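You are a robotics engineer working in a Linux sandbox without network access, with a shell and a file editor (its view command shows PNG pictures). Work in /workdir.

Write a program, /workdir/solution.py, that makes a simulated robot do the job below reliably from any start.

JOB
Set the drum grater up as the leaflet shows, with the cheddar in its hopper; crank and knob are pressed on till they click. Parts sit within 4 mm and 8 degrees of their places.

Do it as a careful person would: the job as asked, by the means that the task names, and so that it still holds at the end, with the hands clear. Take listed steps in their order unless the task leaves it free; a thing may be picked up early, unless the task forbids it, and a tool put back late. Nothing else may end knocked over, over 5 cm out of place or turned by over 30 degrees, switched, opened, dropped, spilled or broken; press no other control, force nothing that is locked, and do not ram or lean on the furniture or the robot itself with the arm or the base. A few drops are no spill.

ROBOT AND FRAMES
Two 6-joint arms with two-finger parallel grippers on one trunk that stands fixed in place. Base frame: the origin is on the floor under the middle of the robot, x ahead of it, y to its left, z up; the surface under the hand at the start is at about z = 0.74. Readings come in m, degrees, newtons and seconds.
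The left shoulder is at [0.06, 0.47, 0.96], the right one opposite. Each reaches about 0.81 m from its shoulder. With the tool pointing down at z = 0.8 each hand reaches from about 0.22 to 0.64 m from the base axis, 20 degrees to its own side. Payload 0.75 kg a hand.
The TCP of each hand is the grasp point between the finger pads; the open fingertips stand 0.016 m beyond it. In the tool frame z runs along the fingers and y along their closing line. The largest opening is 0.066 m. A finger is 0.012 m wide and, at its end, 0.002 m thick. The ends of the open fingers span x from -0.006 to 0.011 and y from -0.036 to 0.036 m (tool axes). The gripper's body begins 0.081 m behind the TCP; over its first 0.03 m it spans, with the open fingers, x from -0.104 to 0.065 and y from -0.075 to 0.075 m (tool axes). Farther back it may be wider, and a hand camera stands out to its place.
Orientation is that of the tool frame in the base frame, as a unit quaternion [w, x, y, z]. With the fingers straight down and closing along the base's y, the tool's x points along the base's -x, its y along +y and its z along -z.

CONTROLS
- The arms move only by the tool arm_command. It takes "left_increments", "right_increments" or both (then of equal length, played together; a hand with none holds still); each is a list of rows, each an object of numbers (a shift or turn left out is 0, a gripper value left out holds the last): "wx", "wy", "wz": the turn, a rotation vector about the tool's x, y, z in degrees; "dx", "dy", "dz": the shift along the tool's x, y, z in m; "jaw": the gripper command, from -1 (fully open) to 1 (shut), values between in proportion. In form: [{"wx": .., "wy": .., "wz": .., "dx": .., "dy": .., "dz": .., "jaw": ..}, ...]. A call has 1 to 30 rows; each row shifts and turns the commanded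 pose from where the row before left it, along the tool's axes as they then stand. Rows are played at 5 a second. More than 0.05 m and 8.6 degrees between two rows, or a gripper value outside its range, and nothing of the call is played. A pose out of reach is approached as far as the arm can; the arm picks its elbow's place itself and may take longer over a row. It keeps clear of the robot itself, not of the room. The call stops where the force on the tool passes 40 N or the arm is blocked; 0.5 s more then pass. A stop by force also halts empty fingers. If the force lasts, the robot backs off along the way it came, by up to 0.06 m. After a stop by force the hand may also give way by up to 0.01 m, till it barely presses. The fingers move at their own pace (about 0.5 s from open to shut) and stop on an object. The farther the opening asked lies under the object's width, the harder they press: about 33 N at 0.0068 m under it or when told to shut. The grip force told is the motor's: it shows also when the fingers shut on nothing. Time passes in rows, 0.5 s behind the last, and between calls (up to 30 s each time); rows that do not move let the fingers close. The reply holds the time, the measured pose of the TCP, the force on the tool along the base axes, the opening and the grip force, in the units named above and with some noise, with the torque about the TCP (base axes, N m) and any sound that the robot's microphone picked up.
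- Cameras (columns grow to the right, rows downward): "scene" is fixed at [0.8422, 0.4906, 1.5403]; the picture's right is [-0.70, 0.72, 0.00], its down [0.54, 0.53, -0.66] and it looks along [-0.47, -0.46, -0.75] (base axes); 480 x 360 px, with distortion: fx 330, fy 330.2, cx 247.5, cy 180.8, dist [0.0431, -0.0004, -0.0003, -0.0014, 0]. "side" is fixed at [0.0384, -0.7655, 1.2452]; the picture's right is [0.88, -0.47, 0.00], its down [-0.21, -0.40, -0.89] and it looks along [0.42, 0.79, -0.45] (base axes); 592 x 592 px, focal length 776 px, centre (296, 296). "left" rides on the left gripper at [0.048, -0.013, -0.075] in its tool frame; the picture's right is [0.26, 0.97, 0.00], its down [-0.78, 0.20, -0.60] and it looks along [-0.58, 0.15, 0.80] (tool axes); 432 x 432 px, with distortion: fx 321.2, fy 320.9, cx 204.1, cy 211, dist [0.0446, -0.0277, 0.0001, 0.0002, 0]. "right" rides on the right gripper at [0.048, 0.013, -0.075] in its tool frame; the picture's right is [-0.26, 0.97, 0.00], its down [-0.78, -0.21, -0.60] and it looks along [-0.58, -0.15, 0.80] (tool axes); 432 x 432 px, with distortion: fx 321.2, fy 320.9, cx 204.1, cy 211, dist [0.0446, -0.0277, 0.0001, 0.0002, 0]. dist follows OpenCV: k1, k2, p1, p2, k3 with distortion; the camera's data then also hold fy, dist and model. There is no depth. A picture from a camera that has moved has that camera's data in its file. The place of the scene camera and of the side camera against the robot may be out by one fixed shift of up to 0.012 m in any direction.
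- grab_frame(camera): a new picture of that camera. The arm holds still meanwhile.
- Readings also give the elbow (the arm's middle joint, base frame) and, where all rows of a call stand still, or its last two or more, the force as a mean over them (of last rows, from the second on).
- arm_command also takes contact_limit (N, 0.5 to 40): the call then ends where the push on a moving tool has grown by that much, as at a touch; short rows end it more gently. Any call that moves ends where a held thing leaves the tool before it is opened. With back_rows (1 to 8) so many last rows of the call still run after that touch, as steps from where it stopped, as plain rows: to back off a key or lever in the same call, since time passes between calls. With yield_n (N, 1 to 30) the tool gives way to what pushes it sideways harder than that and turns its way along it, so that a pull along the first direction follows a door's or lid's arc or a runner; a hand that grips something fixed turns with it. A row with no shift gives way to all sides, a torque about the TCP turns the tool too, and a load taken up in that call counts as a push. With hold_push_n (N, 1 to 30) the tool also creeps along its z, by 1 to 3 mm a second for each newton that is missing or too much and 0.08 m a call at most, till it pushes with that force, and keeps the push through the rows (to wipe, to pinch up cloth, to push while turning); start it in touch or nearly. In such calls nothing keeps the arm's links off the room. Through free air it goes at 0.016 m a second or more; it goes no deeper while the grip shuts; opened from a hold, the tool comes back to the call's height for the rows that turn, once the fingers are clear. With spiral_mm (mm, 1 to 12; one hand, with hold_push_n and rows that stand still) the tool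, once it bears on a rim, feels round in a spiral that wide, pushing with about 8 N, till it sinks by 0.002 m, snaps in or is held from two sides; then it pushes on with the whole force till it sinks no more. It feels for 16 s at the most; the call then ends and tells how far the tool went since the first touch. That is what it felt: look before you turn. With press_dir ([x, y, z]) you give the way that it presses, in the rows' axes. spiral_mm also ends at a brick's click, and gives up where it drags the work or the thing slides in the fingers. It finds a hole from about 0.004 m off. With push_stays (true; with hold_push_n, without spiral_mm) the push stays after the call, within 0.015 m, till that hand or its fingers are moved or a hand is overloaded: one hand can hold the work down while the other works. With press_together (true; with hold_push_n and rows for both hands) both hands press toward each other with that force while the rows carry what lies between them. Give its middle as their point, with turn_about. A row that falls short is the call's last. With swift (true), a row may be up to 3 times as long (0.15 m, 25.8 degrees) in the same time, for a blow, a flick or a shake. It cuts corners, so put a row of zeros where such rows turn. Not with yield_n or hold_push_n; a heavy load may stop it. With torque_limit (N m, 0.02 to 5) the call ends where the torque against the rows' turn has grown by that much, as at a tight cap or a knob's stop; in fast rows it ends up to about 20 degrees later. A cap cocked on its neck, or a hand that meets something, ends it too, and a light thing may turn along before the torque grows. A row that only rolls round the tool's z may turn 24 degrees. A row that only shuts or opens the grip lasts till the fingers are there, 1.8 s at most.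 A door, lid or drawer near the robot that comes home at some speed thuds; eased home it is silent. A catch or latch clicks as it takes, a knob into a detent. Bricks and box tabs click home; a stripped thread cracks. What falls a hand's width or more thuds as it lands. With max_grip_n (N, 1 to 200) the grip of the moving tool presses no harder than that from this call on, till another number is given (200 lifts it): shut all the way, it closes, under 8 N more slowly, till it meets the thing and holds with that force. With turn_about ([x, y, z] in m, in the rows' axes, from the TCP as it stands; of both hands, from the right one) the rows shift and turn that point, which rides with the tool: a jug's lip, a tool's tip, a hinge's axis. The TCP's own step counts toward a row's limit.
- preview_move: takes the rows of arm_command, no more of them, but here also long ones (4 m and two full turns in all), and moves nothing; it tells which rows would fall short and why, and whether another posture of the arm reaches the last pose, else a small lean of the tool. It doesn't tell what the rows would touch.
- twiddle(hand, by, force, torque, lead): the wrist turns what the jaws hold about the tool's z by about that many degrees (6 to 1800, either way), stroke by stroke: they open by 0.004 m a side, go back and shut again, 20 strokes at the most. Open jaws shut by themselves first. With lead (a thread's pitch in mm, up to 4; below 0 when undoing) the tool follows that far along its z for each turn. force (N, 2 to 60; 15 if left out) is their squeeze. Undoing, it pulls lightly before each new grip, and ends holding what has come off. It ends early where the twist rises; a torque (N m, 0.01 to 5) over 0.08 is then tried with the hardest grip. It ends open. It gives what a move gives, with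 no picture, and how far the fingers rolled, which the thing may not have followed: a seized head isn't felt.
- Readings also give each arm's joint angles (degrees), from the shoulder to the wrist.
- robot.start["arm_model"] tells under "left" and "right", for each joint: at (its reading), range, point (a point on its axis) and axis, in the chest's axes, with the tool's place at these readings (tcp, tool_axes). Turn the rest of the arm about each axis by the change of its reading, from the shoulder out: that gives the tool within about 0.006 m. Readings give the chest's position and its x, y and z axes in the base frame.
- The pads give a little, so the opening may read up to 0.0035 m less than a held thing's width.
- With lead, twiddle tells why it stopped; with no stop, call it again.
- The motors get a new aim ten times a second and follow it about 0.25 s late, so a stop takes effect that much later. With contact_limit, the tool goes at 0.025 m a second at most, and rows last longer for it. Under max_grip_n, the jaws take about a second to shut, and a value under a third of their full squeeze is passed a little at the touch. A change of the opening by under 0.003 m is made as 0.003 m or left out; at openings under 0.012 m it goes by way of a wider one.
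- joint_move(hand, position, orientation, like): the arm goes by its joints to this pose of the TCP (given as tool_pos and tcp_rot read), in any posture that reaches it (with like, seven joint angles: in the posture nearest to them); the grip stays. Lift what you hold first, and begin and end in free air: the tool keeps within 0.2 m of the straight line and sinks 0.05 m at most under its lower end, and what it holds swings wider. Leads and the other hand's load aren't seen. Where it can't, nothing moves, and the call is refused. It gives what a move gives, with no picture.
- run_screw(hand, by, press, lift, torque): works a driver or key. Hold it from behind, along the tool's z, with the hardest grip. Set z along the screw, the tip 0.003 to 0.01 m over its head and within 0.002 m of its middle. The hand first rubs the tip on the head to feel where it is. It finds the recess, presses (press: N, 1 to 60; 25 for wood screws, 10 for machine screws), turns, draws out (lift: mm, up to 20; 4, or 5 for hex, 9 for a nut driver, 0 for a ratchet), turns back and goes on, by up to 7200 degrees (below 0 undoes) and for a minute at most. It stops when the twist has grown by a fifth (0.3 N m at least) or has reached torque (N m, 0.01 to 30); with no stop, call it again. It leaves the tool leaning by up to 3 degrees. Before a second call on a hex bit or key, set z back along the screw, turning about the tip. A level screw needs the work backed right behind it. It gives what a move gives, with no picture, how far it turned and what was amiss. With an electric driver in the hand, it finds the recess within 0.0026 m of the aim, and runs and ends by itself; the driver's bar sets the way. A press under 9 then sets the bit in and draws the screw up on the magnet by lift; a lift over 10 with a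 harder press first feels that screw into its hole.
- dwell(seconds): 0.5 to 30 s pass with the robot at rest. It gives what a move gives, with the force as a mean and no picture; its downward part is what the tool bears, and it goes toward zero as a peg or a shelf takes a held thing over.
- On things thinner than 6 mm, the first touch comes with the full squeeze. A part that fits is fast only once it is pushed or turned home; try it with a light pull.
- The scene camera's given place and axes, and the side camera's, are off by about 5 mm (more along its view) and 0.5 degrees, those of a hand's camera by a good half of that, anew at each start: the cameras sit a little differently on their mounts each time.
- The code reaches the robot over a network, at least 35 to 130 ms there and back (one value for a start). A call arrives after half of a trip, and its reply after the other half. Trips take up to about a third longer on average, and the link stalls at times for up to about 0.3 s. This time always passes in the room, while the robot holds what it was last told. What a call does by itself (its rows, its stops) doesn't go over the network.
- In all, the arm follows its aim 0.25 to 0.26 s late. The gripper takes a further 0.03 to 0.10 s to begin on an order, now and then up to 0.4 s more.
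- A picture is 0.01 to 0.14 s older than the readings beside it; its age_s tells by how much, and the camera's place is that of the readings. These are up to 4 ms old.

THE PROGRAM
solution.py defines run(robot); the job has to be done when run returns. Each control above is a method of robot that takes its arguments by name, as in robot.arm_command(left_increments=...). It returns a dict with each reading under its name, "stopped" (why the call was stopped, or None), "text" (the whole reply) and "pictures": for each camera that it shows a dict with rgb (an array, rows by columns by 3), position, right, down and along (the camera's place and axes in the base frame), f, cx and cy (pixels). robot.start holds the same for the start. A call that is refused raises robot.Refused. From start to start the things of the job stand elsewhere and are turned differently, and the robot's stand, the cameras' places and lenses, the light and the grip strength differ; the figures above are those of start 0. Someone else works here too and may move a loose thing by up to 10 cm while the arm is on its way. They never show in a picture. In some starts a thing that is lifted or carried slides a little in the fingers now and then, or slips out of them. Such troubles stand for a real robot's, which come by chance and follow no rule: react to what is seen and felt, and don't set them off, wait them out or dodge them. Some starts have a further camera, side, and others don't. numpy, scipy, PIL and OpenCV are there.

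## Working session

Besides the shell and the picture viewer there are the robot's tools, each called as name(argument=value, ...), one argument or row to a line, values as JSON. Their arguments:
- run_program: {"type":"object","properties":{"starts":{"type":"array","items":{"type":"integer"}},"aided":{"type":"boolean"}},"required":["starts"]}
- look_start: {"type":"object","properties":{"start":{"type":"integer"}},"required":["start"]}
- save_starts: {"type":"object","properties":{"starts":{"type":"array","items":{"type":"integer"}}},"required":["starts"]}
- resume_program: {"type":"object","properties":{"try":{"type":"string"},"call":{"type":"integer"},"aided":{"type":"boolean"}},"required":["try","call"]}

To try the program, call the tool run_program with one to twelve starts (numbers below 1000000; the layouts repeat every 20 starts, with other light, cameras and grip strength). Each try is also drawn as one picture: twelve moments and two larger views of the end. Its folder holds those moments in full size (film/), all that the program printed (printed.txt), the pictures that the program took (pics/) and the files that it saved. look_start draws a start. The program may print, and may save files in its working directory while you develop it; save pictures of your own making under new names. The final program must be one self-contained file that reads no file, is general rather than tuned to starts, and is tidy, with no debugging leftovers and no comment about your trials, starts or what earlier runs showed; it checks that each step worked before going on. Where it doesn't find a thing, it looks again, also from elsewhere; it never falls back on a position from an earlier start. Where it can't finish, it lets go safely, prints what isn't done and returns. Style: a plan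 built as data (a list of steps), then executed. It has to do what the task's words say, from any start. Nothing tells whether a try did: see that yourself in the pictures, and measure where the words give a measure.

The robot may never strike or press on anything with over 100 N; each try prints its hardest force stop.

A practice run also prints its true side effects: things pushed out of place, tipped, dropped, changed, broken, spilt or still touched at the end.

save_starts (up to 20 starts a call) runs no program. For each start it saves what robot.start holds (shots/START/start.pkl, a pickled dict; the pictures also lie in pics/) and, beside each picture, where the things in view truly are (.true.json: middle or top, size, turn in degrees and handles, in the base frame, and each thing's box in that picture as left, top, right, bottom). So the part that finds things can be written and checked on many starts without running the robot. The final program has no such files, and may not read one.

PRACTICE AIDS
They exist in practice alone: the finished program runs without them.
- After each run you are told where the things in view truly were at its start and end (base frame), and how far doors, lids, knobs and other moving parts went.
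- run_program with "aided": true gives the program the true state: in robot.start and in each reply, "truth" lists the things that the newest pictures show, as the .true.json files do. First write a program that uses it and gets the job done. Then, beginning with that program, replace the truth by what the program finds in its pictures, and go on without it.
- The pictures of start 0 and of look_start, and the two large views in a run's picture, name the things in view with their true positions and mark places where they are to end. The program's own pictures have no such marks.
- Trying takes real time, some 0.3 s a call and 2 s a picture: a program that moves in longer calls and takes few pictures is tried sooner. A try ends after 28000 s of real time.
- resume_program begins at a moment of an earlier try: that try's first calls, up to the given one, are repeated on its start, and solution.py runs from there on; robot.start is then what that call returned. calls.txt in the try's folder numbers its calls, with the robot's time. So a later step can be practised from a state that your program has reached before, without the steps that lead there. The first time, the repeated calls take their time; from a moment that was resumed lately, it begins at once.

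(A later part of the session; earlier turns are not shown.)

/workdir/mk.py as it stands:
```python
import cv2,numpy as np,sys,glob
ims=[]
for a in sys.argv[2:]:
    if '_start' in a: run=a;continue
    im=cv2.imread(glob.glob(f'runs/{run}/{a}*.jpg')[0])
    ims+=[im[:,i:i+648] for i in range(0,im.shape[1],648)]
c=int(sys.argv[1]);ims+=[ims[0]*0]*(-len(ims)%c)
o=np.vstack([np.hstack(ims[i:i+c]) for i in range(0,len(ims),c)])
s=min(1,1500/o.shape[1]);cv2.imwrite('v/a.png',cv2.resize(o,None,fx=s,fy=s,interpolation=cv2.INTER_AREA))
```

```bash
cd /workdir && cat runs/025_start1/log.txt | sed -n '/== state drum/,/observe 498/p' | grep -v -e bearings -e steer -e choose | cut -c1-170; ls runs/025_start1/*.jpg | tail -30 | xargs -n1 basename | tr '\n' ' '
```

```text
== state drum call 219 t 447.8 cpu 83 wall 529
  track drum 0.78/150 rival 0.78 [0.77 0.77] [-0.12 -0.1  -0.07 -0.16  0.04  0.03] [0.24 0.17]
 examine 223 drum True drum[-0.5  0.8  0.3] tilt 90.7/91
 shaft 225 ((4.7), 0)
plan drum [(0), (1)] left [(1.57), (3.25)] tool [-0.16 -0.74 -0.65] [ 0.02 -0.76 -0.64] 0.058
  track drum 0.73/73 rival 0.71 [0.55 0.68] [ 0.   -0.1  -0.08 -0.08  0.02  0.01] [1.79 2.07]
 observe 227 ['left'] lost [] barrel[-0.4  0.5  0.2] tilt 0.2/0 drum[-0.5  0.9  0.3] tilt 90.6/91
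 gripped drum 0.0565 0.058 27.8
  track drum 0.74/90 rival 0.76 [0.67 0.72] [-0.4  -0.47  0.45 -0.18  0.03  1.02] [0.1  1.95]
 observe 232 ['left'] lost [] barrel[-0.4  0.5  0.2] tilt 0.2/0 drum[-0.1  0.6  0.2] tilt 90.6/91
plan drum [(0), (1)] left [(0.0), (3.37)] tool [-0.16 -0.75 -0.65] [ 0.   -0.77 -0.64] 0.0565
== state drum call 232 t 483.3 cpu 89 wall 556
  track drum 0.77/147 rival 0.76 [0.58 0.62] [ 0.06 -0.1   0.23  0.64  0.02  0.26] [0.17 1.65]
 observe 236 ['left', 'right'] lost [] barrel[0.2 0.4 0.1] tilt 0.1/0 drum[-0.   0.2  0.5] tilt 90.8/91
  track drum 0.78/142 rival 0.78 [0.64 0.73] [ 0.06  0.06 -0.07  0.05 -0.   -0.05] [0.08 2.74]
 observe 239 ['left', 'right'] lost [] barrel[0.1 0.4 0.1] tilt 0.1/0 drum[0.2 0.  0.8] tilt 90.0/90
   advance drum 0.002 [-1.    0.05  0.12  0.17  0.3   0.08] [-10.2   9.8   5.1]
   advance drum 0.002 [-0.14  1.42  1.13  0.09  0.23  0.11] [-10.3   9.1   3.6]
   advance drum 0.002 [ 0.27  0.81  0.61 -0.05  0.27  0.42] [-10.6   9.8   2.3]
   advance drum 0.002 [-0.64 -0.42  1.54  0.2   0.27  0.28] [-10.2  10.3   3.3]
  track drum 0.70/120 rival 0.72 [0.44 0.5 ] [ 0.21 -0.82 -0.78 -0.71 -0.   -1.18] [0.12 4.05]
 examine 256 drum True drum[-0.7 -0.7  1. ] tilt 89.4/90
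 shaft 258 ((2.2), 3)
FIT drum 1.6 2.7
== state crank call 258 t 538.3 cpu 94 wall 602
  track crank 0.68/126 rival 0.68 [0.59 0.61] [-0.08  0.13  0.12 -0.1  -0.25  0.19] [0.34 0.76]
 examine 262 crank True crank[ 0.3  0.  -0.1] tilt 90.5/90
plan crank [(0), (75), (94), (1)] right [(1.53), (1.52), (1.76), (1.5), (1.96), (1.93)] tool [-0.01  0.18 -0.98] [-0.09  0.15 -0.98] 0.008
  track crank 0.87/65 rival 0.88 [0.68 0.68] [-0.01 -0.02 -0.02 -0.11 -0.01  0.02] [0.94 1.46]
 observe 265 ['right'] lost [] drum[-0.4 -0.7  0.8] tilt 89.5/90 crank[ 0.3  0.  -0.1] tilt 90.4/90
 gripped crank 0.0065 0.008 27.6
  track crank 0.90/58 rival 0.75 [0.57 0.49] [-0.22 -0.91 -0.2  -0.1  -0.04  0.19] [1.32 7.08]
 observe 270 ['right'] lost [] drum[-0.4 -0.7  0.8] tilt 89.5/90 crank[ 0.1  0.1 -0.5] tilt 90.0/90
plan crank [(0), (75), (94), (1)] right [(0.0), (1.54), (1.76), (1.5), (1.96), (1.93)] tool [-0.01  0.18 -0.98] [-0.09  0.15 -0.98] 0.0065
  track crank 0.87/58 rival 0.76 [0.48 0.39] [-0.03  0.07  0.02  0.12 -0.02 -0.13] [1.4  7.35]
 observe 272 ['right'] lost [] drum[-0.4 -0.7  0.8] tilt 89.5/90 crank[ 0.2 -0.4 -0.7] tilt 90.2/90
   advance crank 0.002 [ 0.29 -0.39 -0.54  0.07  0.01 -0.03] [-12.    1.8   8.6]
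  track crank 0.83/92 rival 0.81 [0.61 0.68] [ 0.2   0.53 -0.15  0.63  0.09 -0.21] [0.35 0.07]
 examine 281 crank True crank[ 0.1 -0.5 -0.3] tilt 90.4/90
plan crank [(0), (58), (1)] right [(1.8), (1.5), (1.96), (1.92)] tool [-0.38  0.67 -0.64] [-0.56  0.32 -0.77] 0.008
  track crank 0.73/81 rival 0.73 [0.66 0.66] [-0.29  0.16 -0.11 -0.13 -0.13  0.03] [1.31 0.76]
 observe 284 ['right'] lost [] drum[-0.4 -0.7  0.8] tilt 89.5/90 crank[-0.1 -0.3 -0.4] tilt 90.2/90
 gripped crank 0.0065 0.008 28.8
  track crank 0.81/36 rival 0.79 [0.65 0.68] [-0.35  0.71 -0.14 -0.49 -0.9  -0.08] [0.11 0.34]
 observe 290 ['right'] lost [] drum[-0.4 -0.7  0.8] tilt 89.5/90 crank[-0.9  0.7 -0.7] tilt 89.6/90
plan crank [(0), (58), (1)] right [(0.0), (1.5), (1.96), (1.92)] tool [-0.4   0.65 -0.64] [-0.55  0.33 -0.77] 0.0065
  track crank 0.75/36 rival 0.73 [0.73 0.65] [-0.12  0.14 -0.31  0.17 -0.14 -0.  ] [0.62 2.18]
 observe 293 ['right'] lost [] drum[-0.4 -0.7  0.8] tilt 89.5/90 crank[-0.3 -1.2 -1.7] tilt 0.3/1
   advance crank 0.002 [-0.56  2.34 -0.9  -0.02  0.05 -0.04] [-13.8   1.7   5.7]
  track crank 0.72/141 rival 0.70 [0.54 0.61] [ 1.04 -0.27 -0.01  0.02 -0.16  0.14] [0.49 0.15]
 examine 302 crank True crank[-0.  -0.7 -0.4] tilt 0.1/0
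plan crank [(0), (1)] right [(1.98), (1.93)] tool [-0.17 -0.3  -0.94] [ 0.02  0.94 -0.35] 0.024
  track crank 0.63/45 rival 0.64 [0.71 0.7 ] [-0.15  0.15 -0.02 -0.02  0.04 -0.07] [0.33 2.14]
 observe 305 ['right'] lost [] drum[-0.4 -0.7  0.9] tilt 89.5/90 crank[-0.2 -0.5 -0.4] tilt 0.0/0
 gripped crank 0.0227 0.024 27.4
  track crank 0.67/57 rival 0.67 [0.61 0.66] [-0.13 -0.81  2.27 -1.28 -1.06  1.08] [3.16 4.33]
 observe 310 ['right'] lost [] drum[-0.4 -0.7  0.8] tilt 89.5/90 crank[-0.4 -0.6  2.1] tilt 1.4/0
plan crank [(0), (1)] right [(0.0), (2.07)] tool [-0.18 -0.3  -0.94] [-0.01  0.94 -0.34] 0.0227
== state crank call 310 t 657.1 cpu 105 wall 691
  track crank 0.66/87 rival 0.65 [0.56 0.62] [0.2  1.47 0.14 0.95 0.06 0.33] [0.28 0.07]
 observe 314 ['left', 'right'] lost [] drum[-0.1 -0.3  0.8] tilt 89.7/90 crank[-0.6 -0.3  0.1] tilt 90.5/90
  track crank 0.67/85 rival 0.67 [0.64 0.66] [ 0.12  0.15  0.07  0.06 -0.05  0.06] [0.13 0.06]
 observe 317 ['left', 'right'] lost [] drum[ 0.1 -0.2  0.9] tilt 89.8/90 crank[-0.7  0.1 -0.2] tilt 89.9/90
handiest drum ((1.1016635548290932), 'left') [ 0.03 -0.18 -0.98]
 observe 319 ['left'] lost [] 
 gripped drum 0.0571 0.058 28.0
  track crank 0.61/57 rival 0.64 [0.45 0.48] [-0.03 -0.89 -0.24  0.03 -0.02 -0.08] [1.15 3.48]
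 observe 326 ['left', 'right'] lost [] drum[-0.6 -0.5 -0.3] tilt 90.0/90 crank[ 0.1 -1.2 -0.5] tilt 89.9/90
   advance crank 0.002 [ 0.03  1.48 -2.16  0.08 -0.03  0.12] [-4.3 -5.1  4.5]
   advance crank 0.002 [-0.1   1.98 -1.81  0.14 -0.03 -0.23] [-11.9 -11.9   5.6]
   press 0 [0. 0. 0. 0. 0. 0.] [0. 0. 0. 0. 0. 0.] [-0.27  1.36  1.03  0.31 -0.07 -0.18] [ 5.  -5.3  0. ] [-11.9 -11.9   5.6]
   press 1 [ 0.24 -0.36 -0.72 -0.25 -0.03 -0.04] [ 0.12 -1.64 -0.16 -0.13  0.11  0.06] [-0.1   1.45 -0.19  0.41 -0.19 -0.04] [-11.4  16.5  -0.1] [-7.6 -9.9  7.4]
   press 2 [ 0.16 -0.35 -0.88 -0.24 -0.03 -0.14] [-0.   -1.66 -0.19 -0.13  0.12  0.07] [ 0.05  1.35 -0.23  0.52 -0.18 -0.03] [-6.6 12.8 -0.4] [ -9.8 -12.3   6.2]
   press 3 [-0.18  0.06 -0.77 -0.07  0.01 -0.11] [-0.72 -0.88  0.27 -0.07  0.14  0.12] [ 0.66  1.77  0.08  0.53 -0.08 -0.06] [0.  8.8 0.2] [ -8.6 -15.4   6. ]
   press 4 [-0.14  0.22 -0.81  0.   -0.05 -0.16] [-0.79 -0.79  0.28 -0.05  0.07  0.13] [ 0.82  1.78 -0.01  0.6  -0.03 -0.07] [-4.1 15.8 -0.2] [ -7.4 -17.7   4.2]
   press 5 [-0.54  0.83 -0.87  0.19  0.05  0.04] [-0.86 -0.37  0.74  0.15 -0.21  0.  ] [ 1.66  1.51 -0.21  0.27 -0.04 -0.45] [ 0.8 14.6  2.1] [ -8.3 -21.4   4.8]
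   press 6 [-0.54  0.83 -0.87  0.19  0.05  0.04] [-1.18 -0.39  0.76  0.19 -0.17  0.06] [ 1.69  1.86 -0.21  0.32 -0.08 -0.41] [6.7 9.9 4.8] [-10.8 -27.1   5.5]
   press 7 [-0.53  0.83 -0.8   0.19  0.03 -0.05] [-1.12 -0.31  0.89  0.24 -0.14 -0.  ] [ 1.76  1.7  -0.1   0.35 -0.13 -0.35] [-1.6 21.6  0.2] [ -5.8 -26.2   5.7]
   press 8 [-1.    0.38 -0.64  0.12  0.15 -0.31] [-1.78 -1.5   0.27  0.02  0.46  0.15] [ 0.83  1.78 -0.92  0.77  0.02  0.13] [ 6.5 15.   4. ] [  4.3 -26.4   1.8]
   press 9 [-0.92  0.34 -0.55  0.1   0.14 -0.28] [-1.63 -1.76  0.15 -0.03  0.51  0.15] [ 0.59  1.77 -1.15  0.75  0.05  0.18] [ 5.7 19.2  2.5] [ -0.5 -25.8   1.6]
   press 10 [-0.62  0.6  -0.75  0.16  0.21  0.37] [-0.42 -2.64  0.28 -0.02 -0.04  0.19] [ 1.    1.45 -2.3   0.13  0.1  -0.44] [ 9.8 14.1  3.9] [  0.5 -27.8   1. ]
 observe 350 ['left', 'right'] lost [] 
TROUBLE 351 the crank has not clicked
== state crank call 352 t 716.4 cpu 111 wall 760
plan crank [(0), (1)] right [(0.0), (2.64)] tool [-0.02  0.94 -0.35] [-0.02  0.94 -0.35] 0.0227
== state crank call 352 t 716.4 cpu 111 wall 760
  track crank 0.63/89 rival 0.63 [0.56 0.58] [ 0.45 -0.66  0.27  0.9  -0.38 -0.03] [0.13 0.45]
 observe 356 ['left', 'right'] lost [] drum[0.9 0.  0.5] tilt 89.7/90 crank[0.2 0.6 0.1] tilt 90.3/90
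  track crank 0.62/85 rival 0.62 [0.56 0.57] [ 0.1   0.34 -0.02  0.14 -0.    0.05] [0.15 0.16]
 observe 359 ['left', 'right'] lost [] drum[0.6 0.3 0.6] tilt 89.8/90 crank[-0.2  0.6 -0.1] tilt 89.9/90
handiest drum ((0.6449356206098024), 'left') [ 0.03 -0.18 -0.98]
 observe 362 ['left'] lost [] 
 gripped drum 0.0552 0.058 27.7
  track crank 0.60/60 rival 0.62 [0.45 0.46] [ 0.02 -1.   -0.2  -0.36 -0.03 -0.01] [0.6  0.41]
 observe 369 ['left', 'right'] lost [] drum[-0.2  1.5 -0.6] tilt 89.1/90 crank[ 0.2 -0.6  0.3] tilt 89.5/90
   advance crank 0.002 [-0.22  1.79 -1.94  0.46  0.08  0.26] [-10.2  -7.8   5.6]
   advance crank 0.002 [ 0.27  1.79  0.19  0.37 -0.22 -0.32] [-13.1 -12.9   7. ]
   advance crank 0.005 [-0.74  1.72 -0.26  0.18 -0.18 -0.35] [-16.6 -20.4  10.8]
   advance crank 0.008 [-2.39  3.04 -0.33  0.44  0.07 -0.19] [-21.6 -26.5  13.2]
  track crank 0.64/60 rival 0.67 [0.46 0.5 ] [ 0.16 -1.37  0.01 -0.63 -0.11  0.02] [0.85 2.81]
 observe 377 ['left', 'right'] lost [] drum[-0.7  1.4 -0.9] tilt 89.2/89 crank[ 0.1 -1.  -0.9] tilt 89.3/88
   advance crank 0.002 [ 2.57  9.38  7.36  1.54 -0.75 -0.04] [ 14.   -2.3 -10.7]
  track crank 0.64/60 rival 0.65 [0.45 0.48] [ 0.08 -0.81 -0.33 -0.07 -0.13 -0.15] [1.3  3.47]
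 observe 386 ['left', 'right'] lost [] drum[-0.5  1.9 -0.7] tilt 89.4/90 crank[-0.4 -1.3 -0.8] tilt 89.5/89
   advance crank 0.002 [ 0.31  2.46 -0.37  0.22 -0.21  0.09] [-8.2 -9.3  4.5]
   advance crank 0.002 [ 0.55  2.95  1.88  0.2  -0.14 -0.25] [-14.9 -17.7   8.1]
   advance crank 0.005 [-0.49  3.02  1.88  0.12 -0.37 -0.24] [-19.  -23.1  11.3]
  !! 391 stopped in row 6 (right hand): the force on the tool passed its limit at 40 N (the readings are from after the stop); the commanded pose is now the measured one 
 observe 397 ['left', 'right'] lost [] 
TROUBLE 397 the arm stopped: stopped in row 6 (right hand): the force on the tool passed its limit at 40 N (the readings are from after the stop); the commanded pose is n
== state crank call 398 t 783.3 cpu 117 wall 845
plan crank [(0), (1)] right [(0.0), (4.39)] tool [-0.11  0.93 -0.35] [-0.12  0.92 -0.38] 0.0227
== state crank call 398 t 783.3 cpu 117 wall 845
  track crank 0.67/90 rival 0.62 [0.38 0.62] [ 0.48  1.79  0.03 -0.28 -0.25  0.  ] [1.7 1.9]
 observe 402 ['left', 'right'] lost [] drum[6.8 4.2 1.6] tilt 87.0/90 crank[ 0.4  0.5 -0.7] tilt 87.1/86
  track crank 0.65/89 rival 0.66 [0.62 0.6 ] [ 0.01  0.38  0.34 -1.04 -0.11  0.09] [0.13 0.23]
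 observe 405 ['left', 'right'] lost [] drum[6.6 4.  1.7] tilt 87.0/90 crank[-0.1  0.6 -0.4] tilt 85.7/86
handiest drum ((0.6898055729670998), 'left') [-0.01 -0.23 -0.97]
 observe 407 ['left'] lost [] 
 gripped drum 0.0573 0.058 28.3
  track crank 0.63/60 rival 0.64 [0.52 0.52] [ 0.02 -0.6  -0.21 -0.76 -0.08 -0.06] [0.76 2.29]
 observe 416 ['left', 'right'] lost [] drum[2.6 0.2 1.6] tilt 88.5/90 crank[-0.3  0.1  0. ] tilt 84.9/86
   advance crank 0.002 [-1.7   7.23  4.85  0.93 -0.07  0.13] [-12.1 -17.    8.3]
  track crank 0.65/61 rival 0.65 [0.52 0.5 ] [-0.07 -0.13  0.03 -0.35  0.15  0.04] [0.72 2.28]
 observe 422 ['left', 'right'] lost [] drum[2.  0.4 0.1] tilt 88.5/89 crank[-0.8 -1.5  0.3] tilt 88.3/89
   advance crank 0.002 [ 0.41  7.97  5.37  1.12 -0.03 -0.05] [ -4.4 -13.8  -3.7]
  track crank 0.65/60 rival 0.64 [0.49 0.45] [ 0.   -0.26 -0.12 -0.32 -0.02  0.01] [0.84 2.33]
 observe 427 ['left', 'right'] lost [] drum[1.1 0.5 0.6] tilt 88.1/90 crank[-0.1 -0.9  0.6] tilt 88.3/90
   advance crank 0.002 [ 0.93  6.52  5.71  0.9  -0.05  0.11] [10.7 -3.3 -6.2]
  track crank 0.63/60 rival 0.66 [0.5  0.48] [ 0.   -0.13 -0.06 -0.04 -0.04  0.02] [0.79 2.17]
 observe 436 ['left', 'right'] lost [] drum[1.  0.2 0.9] tilt 88.3/90 crank[-0.  -2.  -0.1] tilt 88.4/90
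   advance crank 0.002 [-0.07  6.2   4.88  0.82 -0.04  0.35] [ -7.4 -16.4   4.8]
  track crank 0.63/60 rival 0.57 [0.48 0.38] [ 0.01 -0.08 -0.04  0.12 -0.05  0.02] [1.4  7.51]
 observe 441 ['left', 'right'] lost [] drum[0.5 0.5 0.6] tilt 88.2/90 crank[-0.3 -0.9  0.6] tilt 88.6/90
   advance crank 0.002 [ 0.16  7.32  4.93  0.95 -0.02  0.04] [12.3 -4.3 -5.9]
  track crank 0.68/60 rival 0.62 [0.47 0.47] [ 0.01  0.23  0.17  0.09  0.02 -0.13] [1.64 4.98]
 observe 450 ['left', 'right'] lost [] drum[0.7 1.1 0.8] tilt 88.2/90 crank[-0.5 -1.3  0.7] tilt 88.6/90
   advance crank 0.002 [ 0.53  7.21  5.25  0.79 -0.09  0.19] [10.  -6.1 -3. ]
 observe 462 ['left', 'right'] lost [] 
TROUBLE 462 the crank does not go in
== state crank call 463 t 868.9 cpu 125 wall 950
doubt crank
plan crank [(0), (91)] right [(0.0), (4.23)] tool [-0.07  0.95 -0.32] [-0.29  0.04 -0.96] 0.0227
  track crank 0.63/60 rival 0.59 [0.54 0.59] [-0.15 -0.09 -0.02 -0.11 -0.53  0.18] [2.57 7.24]
 observe 465 ['right'] lost [] drum[ 0.6  1.4 -0.2] tilt 88.6/90 crank[-1.  -0.4  1.7] tilt 0.5/2
   advance crank 0.002 [-0.95 -0.35  1.72 -0.    0.12  0.02] [-15.7  -0.7  10.4]
   advance crank 0.005 [-1.51 -0.43  1.31  0.05  0.29 -0.05] [ 7.6  0.7 20. ]
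  track crank 0.72/122 rival 0.71 [0.61 0.64] [ 1.55 -0.33 -1.98 -0.47  0.05 -0.1 ] [0.17 0.16]
 examine 475 crank True crank[ 0.3 -0.4 -0.3] tilt 0.1/0
plan crank [(0), (1)] right [(1.81), (2.48)] tool [-0.17 -0.   -0.98] [ 0.01  0.98 -0.2 ] 0.024
  track crank 0.62/42 rival 0.72 [0.56 0.74] [-0.31  0.02 -0.01  0.02  0.04 -0.05] [1.1  6.03]
 observe 477 ['right'] lost [] drum[ 0.6  1.4 -0.1] tilt 88.6/90 crank[-0.  -0.4 -1.6] tilt 6.2/0
 gripped crank 0.0227 0.024 27.9
  track crank 0.66/58 rival 0.60 [0.54 0.65] [ 0.93 -0.29  1.54  1.68 -1.45  0.95] [1.2  8.96]
 observe 482 ['right'] lost [] drum[ 0.6  1.4 -0.1] tilt 88.6/90 crank[ 0.6 -1.9 -2.1] tilt 4.1/7
plan crank [(0), (1)] right [(0.0), (3.75)] tool [-0.19 -0.1  -0.98] [ 0.03  0.97 -0.22] 0.0227
== state crank call 482 t 909.1 cpu 128 wall 985
  track crank 0.65/87 rival 0.65 [0.56 0.62] [-0.33 -1.11 -0.39 -0.58  0.46 -1.31] [0.38 1.35]
 observe 486 ['left', 'right'] lost [] drum[-0.2  1.7 -0.2] tilt 89.2/90 crank[0.3 0.9 0.5] tilt 87.7/88
  track crank 0.67/87 rival 0.67 [0.53 0.56] [-0.05  0.05 -0.06  0.05  0.14 -0.46] [0.2  0.96]
 observe 489 ['left', 'right'] lost [] drum[-0.4  1.7 -0.2] tilt 89.2/90 crank[0.3 0.9 0.8] tilt 89.1/89
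handiest drum ((0.22004075566987744), 'left') [ 0.02 -0.19 -0.98]
 observe 491 ['left'] lost [] 
 gripped drum 0.0567 0.058 27.6
  track crank 0.66/59 rival 0.66 [0.5  0.46] [-0.06 -0.87 -0.25 -0.82  0.12 -0.29] [0.63 0.81]
 observe 498 ['left', 'right'] lost [] drum[-0.4  1.7 -0.3] tilt 89.0/90 crank[-0.5  0.2  0.8] tilt 88.4/89
407_obs_.jpg 416_obs_crank.jpg 422_obs_crank.jpg 427_obs_crank.jpg 436_obs_crank.jpg 441_obs_crank.jpg 450_obs_crank.jpg 462_obs_.jpg 465_obs_crank.jpg 475_examine_crank.jpg 477_obs_crank.jpg 482_obs_crank.jpg 486_obs_crank.jpg 489_obs_crank.jpg 491_obs_.jpg 498_obs_crank.jpg 504_obs_crank.jpg 510_obs_crank.jpg 517_obs_crank.jpg 526_obs_crank.jpg 535_obs_crank.jpg 553_obs_.jpg 558_obs_crank.jpg 561_obs_crank.jpg 566_examine_barrel.jpg 570_obs_crank.jpg 573_obs_crank.jpg 575_obs_.jpg 580_obs_crank.jpg 600_obs_.jpg 
```

```bash
cd /workdir && for r in 024_start0 024_start3 025_start2 025_start13 025_start19; do echo == $r; grep -e "plan crank" runs/$r/log.txt | tail -1 | cut -c1-150;  grep -e "handiest drum" -e "gripped drum" -e " press " -e "heard" -e "advance crank" runs/$r/log.txt | tail -16 | cut -c1-190; done
```

```text
== 024_start0
plan crank [(0), (1)] right [(0.0), (2.03)] tool [ 0. -0. -1.] [-0.16  0.99  0.04] 0.0225
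   advance crank 0.002 [-0.71 -0.23 -0.03 -0.08  0.28  0.12] [-13.7   6.4  10.9]
handiest drum ((1.0926904513492073), 'left') [ 0.03 -0.17 -0.98]
 gripped drum 0.0552 0.058 32.9
   advance crank 0.002 [ 0.37 -0.01 -2.31 -0.   -0.09  0.09] [ 7.7  3.2 -7.7]
   advance crank 0.002 [ 0.37  1.72 -0.51  0.18 -0.01  0.12] [-12.1 -10.8   9.8]
   press 0 [0. 0. 0. 0. 0. 0.] [0. 0. 0. 0. 0. 0.] [ 0.34 -0.01  1.9   0.67 -0.05  0.06] [ 7.  -5.6  1.7] [-12.1 -10.8   9.8]
   press 1 [ 0.16 -0.55 -0.12 -0.12 -0.11 -0.11] [-0.07 -0.77 -0.25 -0.06 -0.04  0.07] [-0.01  0.12  1.76  0.85 -0.13  0.12] [-3.6  8.7 -2.9] [ -9.1 -12.6   8.1]
   press 2 [-0.57 -1.05 -0.27 -0.11 -0.09 -0.11] [-0.53 -1.07 -0.22 -0.14 -0.09  0.22] [ 0.18 -0.19  1.85  0.99 -0.03  0.06] [0.3 4.6 0.6] [ -2.4 -11.    5. ]
   press 3 [-1.04 -0.89 -0.33 -0.08  0.07  0.02] [-0.56 -0.85 -0.06 -0.11 -0.09  0.18] [ 0.49 -0.51  1.84  0.83 -0.   -0.09] [2.6 5.6 0.7] [ -5.8 -14.7   8.4]
   press 4 [-0.95 -0.82 -0.33 -0.08  0.07  0.03] [-0.92 -1.12 -0.14 -0.04  0.01  0.11] [ 0.43  0.03  1.61  0.75 -0.08 -0.  ] [-5.5 16.9 -2.5] [ -9.3 -18.    8.5]
   press 5 [-1.21 -0.65 -0.3  -0.03  0.13 -0.05] [-1.33 -0.76 -0.08 -0.06  0.17  0.18] [ 0.54  0.11  1.79  0.9  -0.04  0.11] [3.9 9.  2.5] [  5.1 -13.5   3. ]
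   press 6 [-1.33 -0.44 -0.3   0.02  0.18 -0.05] [-1.36 -0.71  0.04 -0.04  0.19  0.18] [0.76 0.03 1.6  0.9  0.01 0.09] [-5.5 23.3 -0.4] [  7.9 -15.2   1.9]
   press 7 [-1.24  0.06 -0.6   0.06  0.22 -0.01] [-0.85 -0.4   0.03 -0.04  0.07  0.08] [ 1.12 -0.4   1.3   0.76  0.07 -0.07] [-2.9 23.3  1.9] [  7.9 -16.9   2.3]
  !! 285 None heard: snap
   press 8 [-0.11  1.39 -0.68  0.21  0.17 -0.09] [ 0.56 -0.78  0.32 -0.03 -0.1  -0.15] [ 1.68 -0.63 -0.5   0.61  0.22 -0.17] [-8.2 29.9 -1.5] [  8.4 -20.3   2. ]
  !! 334 None heard: snap
== 024_start3
plan crank [(0), (1)] right [(0.0), (2.14)] tool [-0.29 -0.17 -0.94] [ 0.1   0.95 -0.3 ] 0.0225
   advance crank 0.002 [-0.46 -0.07 -0.24 -0.05  0.37  0.31] [-7.5  4.   9.9]
handiest drum ((0.9708040281884811), 'left') [-0.1  -0.98 -0.17]
 gripped drum 0.0561 0.058 30.7
   advance crank 0.002 [-0.8   0.44 -1.8  -0.21 -0.15  0.3 ] [-8.9 -5.8  5.8]
   advance crank 0.002 [ 0.1   0.58 -1.3   0.47 -0.08 -0.02] [-8.6 -9.2  6.2]
   press 0 [0. 0. 0. 0. 0. 0.] [0. 0. 0. 0. 0. 0.] [ 0.1  -0.42  1.31  0.57 -0.09 -0.03] [-1.9  2.8  0.1] [-8.6 -9.2  6.2]
   press 1 [-0.59 -0.38 -0.08 -0.01 -0.32 -0.13] [-0.92 -0.52  0.37 -0.   -0.16  0.14] [ 0.59 -0.21  1.14  0.85 -0.1   0.14] [ 1.4  3.5 -1. ] [-12.3  -8.9   9.1]
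   press 2 [-0.58 -0.43  0.01 -0.03 -0.31 -0.12] [-1.39 -0.99  0.2   0.08 -0.25  0.01] [ 0.34  0.17  0.72  0.7  -0.2   0.04] [-1.7  9.9 -0.6] [-10.1 -11.2   3.2]
   press 3 [-0.72 -0.44 -0.09  0.02  0.09 -0.07] [-1.37 -0.92  0.27  0.15  0.04 -0.14] [ 0.53  0.01  0.83  0.5  -0.22 -0.06] [-3.1 11.5  0.7] [-2.3 -9.6  3.8]
   press 4 [-0.44 -0.58  0.07 -0.06  0.2   0.07] [-1.44 -1.08  0.18  0.12  0.04 -0.09] [ 0.15  0.53  0.8   0.41 -0.29 -0.18] [-5.4 15.3  1. ] [  1.6 -11.7   1.8]
   press 5 [-0.23 -0.5  -0.22 -0.03  0.42  0.13] [-1.17 -1.32  0.04  0.05  0.   -0.13] [ 0.3   0.38  0.45  0.31 -0.21 -0.44] [ 1.8 14.4  0.3] [  0.1 -13.7   3.8]
   press 6 [-0.33  0.02 -0.76  0.13  0.72  0.09] [-1.11 -1.18  0.14 -0.11  0.02  0.06] [ 1.09 -0.09 -0.06  0.56  0.06 -0.75] [-0.2 19.9  0.4] [  4.6 -13.6   2.9]
   press 7 [ 0.32  0.14 -0.68  0.    0.13  0.11] [-0.41 -1.23  0.47 -0.24 -0.1   0.37] [ 1.25  0.17 -0.24  0.85  0.11 -0.28] [-3.2 25.1  0.3] [  5.7 -17.9   0.5]
  !! 269 None heard: snap
   press 8 [ 0.71  0.45 -0.64 -0.02 -0.09  0.09] [ 0.2  -1.04  0.55 -0.18 -0.11  0.3 ] [ 1.28  0.03 -0.3   0.79  0.05 -0.06] [-0.5 23.4 -0.1] [ -0.3 -23.   -1.5]
  !! 317 None heard: snap
== 025_start2
plan crank [(0), (1)] right [(0.0), (2.19)] tool [-0.08 -0.15 -0.99] [ 0.06  0.99 -0.13] 0.0226
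   advance crank 0.002 [-0.56  1.31 -0.01 -0.    0.22  0.18] [-7.7  2.7  9.4]
handiest drum ((1.1508626755817448), 'left') [-0.09 -0.17 -0.98]
 gripped drum 0.0562 0.058 32.9
   advance crank 0.002 [-0.42  0.91 -2.91 -0.16  0.03  0.33] [-8.5 -5.7  6.9]
   advance crank 0.002 [-0.33  0.93 -0.82  0.08  0.07 -0.05] [ -9.6 -11.5   8.1]
   press 0 [0. 0. 0. 0. 0. 0.] [0. 0. 0. 0. 0. 0.] [ 0.04 -0.45  2.12  0.22  0.1  -0.06] [1.  0.1 0.1] [ -9.6 -11.5   8.1]
   press 1 [-0.07 -0.16 -0.16 -0.1   0.04 -0.13] [-0.66 -0.79  0.24 -0.05 -0.1   0.24] [ 0.23 -0.15  1.47  0.6   0.06 -0.2 ] [-4.6 10.6  0.5] [-10.7 -13.4   7.4]
   press 2 [-0.31 -0.16 -0.26 -0.14  0.11 -0.11] [-0.59 -0.8   0.21 -0.04 -0.14  0.19] [ 0.26 -0.48  1.52  0.53 -0.   -0.31] [-5.5 14.1 -0.2] [ -8.7 -14.8   5.7]
   press 3 [-0.48 -0.44 -0.5  -0.23  0.17 -0.07] [-0.88 -1.02  0.15 -0.01 -0.06  0.29] [ 0.28 -0.26  1.63  0.6  -0.11 -0.28] [-9.4 22.4 -1.4] [ -3.  -15.    5.8]
   press 4 [-0.79 -0.2  -0.56 -0.05  0.24  0.34] [-0.71 -0.98  0.17 -0.03 -0.09  0.13] [ 0.63 -0.18  1.38  0.01  0.04 -0.39] [7.3 5.  2.3] [ -8.5 -17.4   6.6]
   press 5 [-0.63 -0.1  -0.54 -0.04  0.22  0.35] [-0.83 -1.04  0.31 -0.01 -0.15  0.02] [ 0.75  0.06  1.21 -0.1   0.02 -0.43] [-6.9 23.9 -0.2] [ -7.2 -19.4   5.6]
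   press 6 [-0.91  0.09 -0.49  0.01  0.26  0.22] [-1.16 -1.05  0.39  0.03 -0.17  0.13] [ 0.87 -0.11  0.99  0.14  0.04 -0.49] [ 1.6 17.8  1.4] [ -4.4 -21.6   5. ]
   press 7 [-1.01  0.61 -0.75  0.13  0.24  0.09] [-1.11 -1.07  0.45  0.04 -0.07  0.09] [ 1.4  -0.41  0.39  0.22  0.17 -0.38] [-9.4 31.9 -0.9] [ -3.9 -22.1   4.8]
  !! 276 None heard: snap
   press 8 [-0.34  1.52 -0.93  0.26  0.11 -0.09] [-0.64 -1.55  0.51  0.02 -0.11  0.08] [ 1.85 -0.53 -1.1   0.38  0.33 -0.31] [ 2.3 19.4 -1.1] [ -2.3 -23.4   2.6]
  !! 321 None heard: snap
== 025_start13
plan crank [(0), (1)] right [(0.0), (2.42)] tool [-0.16 -0.09 -0.98] [ 0.06  0.98 -0.18] 0.0224
   advance crank 0.002 [ 0.91 -0.61 -0.46  0.02  0.11  0.26] [-11.6  -1.6   9.8]
   advance crank 0.002 [-0.66  1.11  0.26  0.14  0.24  0.04] [-12.8   2.2  13. ]
handiest drum ((1.0684031030210692), 'left') [-0.04 -0.   -1.  ]
 gripped drum 0.0553 0.058 33.3
   advance crank 0.002 [-0.19  0.82 -1.45 -0.13 -0.04  0.08] [-8.2 -7.7  5.9]
   advance crank 0.002 [ 0.58  2.79 -1.68  0.28  0.17 -0.28] [ -7.7 -12.5   5.7]
   press 0 [0. 0. 0. 0. 0. 0.] [0. 0. 0. 0. 0. 0.] [ 0.48 -0.48  2.47  1.03  0.14 -0.37] [ 7.3 -5.2  2.1] [ -7.7 -12.5   5.7]
   press 1 [-0.1  -0.38 -0.08 -0.11  0.02  0.03] [-0.2  -0.6  -0.03  0.02  0.03  0.06] [ 0.34 -0.33  2.31  1.07  0.   -0.35] [-5.6 12.3  0.2] [ -6.8 -13.1   6.6]
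   press 2 [ 0.01 -0.42 -0.42 -0.18 -0.   -0.15] [-0.23 -1.22 -0.1  -0.01 -0.17  0.26] [ 0.52 -0.54  1.74  1.44 -0.02 -0.53] [-3.9 12.4 -0.8] [ -2.5 -10.7   4.1]
   press 3 [-0.07 -0.31 -0.48 -0.13  0.01  0.04] [-0.14 -1.32 -0.15  0.03 -0.13  0.12] [ 0.61 -0.44  1.54  1.12 -0.02 -0.49] [ 0.3 10.3 -0.4] [-10.1 -16.2   6.1]
   press 4 [-0.3  -0.29 -0.82 -0.12  0.03  0.03] [-0.22 -1.13 -0.21  0.04 -0.09  0.08] [ 0.91 -0.58  1.72  1.09 -0.03 -0.47] [-13.9  28.6  -2.3] [ -6.5 -16.8   6.6]
   press 5 [-0.57 -0.13 -0.78 -0.07  0.1   0.12] [-0.23 -0.98 -0.33  0.    0.13 -0.03] [ 0.83 -0.64  1.67  0.88  0.07 -0.33] [-6.  19.3  0. ] [ -7.1 -17.8   5.3]
   press 6 [-1.46  0.45 -0.39  0.17  0.29  0.47] [-0.83 -1.01 -0.08 -0.02  0.4   0.  ] [ 1.01 -0.39  0.94  0.56  0.32 -0.27] [6.8 9.5 3.5] [ -5.6 -21.1   7. ]
   press 7 [-1.5   0.5  -0.31  0.2   0.31  0.46] [-0.83 -0.78 -0.09  0.03  0.21 -0.05] [ 0.98 -0.55  1.14  0.51  0.28 -0.48] [ 0.4 20.1  0.9] [-10.3 -25.9   6.4]
  !! 355 None heard: snap
   press 8 [-0.89  0.88 -0.5   0.23  0.2   0.28] [-0.45 -1.31 -0.4   0.01  0.03 -0.14] [ 0.91 -0.7   0.19  0.6   0.33 -0.56] [-0.5 23.  -1.1] [ -5.9 -27.8   4.9]
== 025_start19
plan crank [(0), (1)] right [(0.0), (2.27)] tool [-0.08 -0.15 -0.99] [ 0.1   0.98 -0.18] 0.0223
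   advance crank 0.002 [-0.04 -0.29  0.01  0.15  0.08  0.21] [-12.1   0.7   9.9]
   advance crank 0.002 [-0.62  0.33 -0.42  0.1   0.35  0.43] [-13.8   1.8   7.3]
handiest drum ((1.1702225479965593), 'left') [-0.04 -0.   -1.  ]
 gripped drum 0.0554 0.058 32.7
   advance crank 0.002 [-1.26 -0.62 -2.91 -0.04  0.2  -0.23] [-6.9 -6.9  5.3]
   advance crank 0.002 [-0.54  1.9  -1.2   0.22  0.13 -0.23] [ -9.  -14.8   6.8]
   press 0 [0. 0. 0. 0. 0. 0.] [0. 0. 0. 0. 0. 0.] [-0.41 -1.19  2.41  1.15  0.05 -0.37] [ 4.7 -3.6  2.6] [ -9.  -14.8   6.8]
   press 1 [-0.12 -0.1  -0.07  0.04 -0.05 -0.07] [-0.16 -0.35  0.04 -0.03  0.04 -0.03] [-0.22 -1.23  2.12  1.18  0.12 -0.29] [-3.1  8.3 -1. ] [ -8.9 -11.5   9.5]
   press 2 [-0.01 -0.57 -0.16 -0.03 -0.14 -0.09] [-0.11 -1.01 -0.2  -0.09  0.03 -0.02] [-0.49 -1.18  1.93  1.22  0.12 -0.21] [ 8.6 -3.4  2. ] [ -6.5 -13.4   7.9]
   press 3 [ 0.31 -0.45 -0.38 -0.08 -0.14 -0.23] [-0.3  -1.28 -0.14 -0.06  0.    0.07] [-0.3  -0.9   1.54  1.45  0.06 -0.23] [3.9 5.9 0.5] [ -6.3 -15.7   6. ]
   press 4 [ 0.05 -0.29 -0.3  -0.03 -0.07 -0.13] [-0.21 -1.24  0.1   0.04  0.06  0.02] [-0.03 -1.11  1.46  1.3   0.   -0.24] [-5.9 20.7 -2.7] [ -4.  -16.3   5.4]
   press 5 [-0.26 -0.29 -0.44 -0.04  0.03  0.09] [-0.33 -1.34  0.47  0.09  0.11 -0.01] [ 0.44 -0.97  1.42  1.06 -0.08 -0.28] [-1.6 18.7 -1. ] [ -6.5 -19.    7.2]
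   press 6 [-0.32 -0.09 -0.5  -0.03  0.04  0.21] [-0.31 -1.36  0.71  0.1   0.1  -0.05] [ 0.75 -0.89  1.22  0.89 -0.08 -0.3 ] [-5.9 26.3 -2.1] [ -3.  -19.8   5.7]
  !! 285 None heard: snap
   press 7 [-0.89  0.52 -0.51  0.2   0.2   0.38] [-0.42 -1.68  0.58  0.12  0.11  0.02] [ 0.97 -1.22  0.21  0.78  0.1  -0.47] [ 2.6 20.   1.7] [ -0.9 -21.4   3. ]
  !! 330 None heard: snap
```

```bash
cd /workdir && python3 mk.py 1 025_start1 326 369 && ls runs/025_start1/film | head -30
```

```text
00_0s.png
01_45s.png
02_101s.png
03_146s.png
04_210s.png
05_268s.png
06_374s.png
07_468s.png
08_653s.png
09_903s.png
10_1003s.png
11_1082s.png
```

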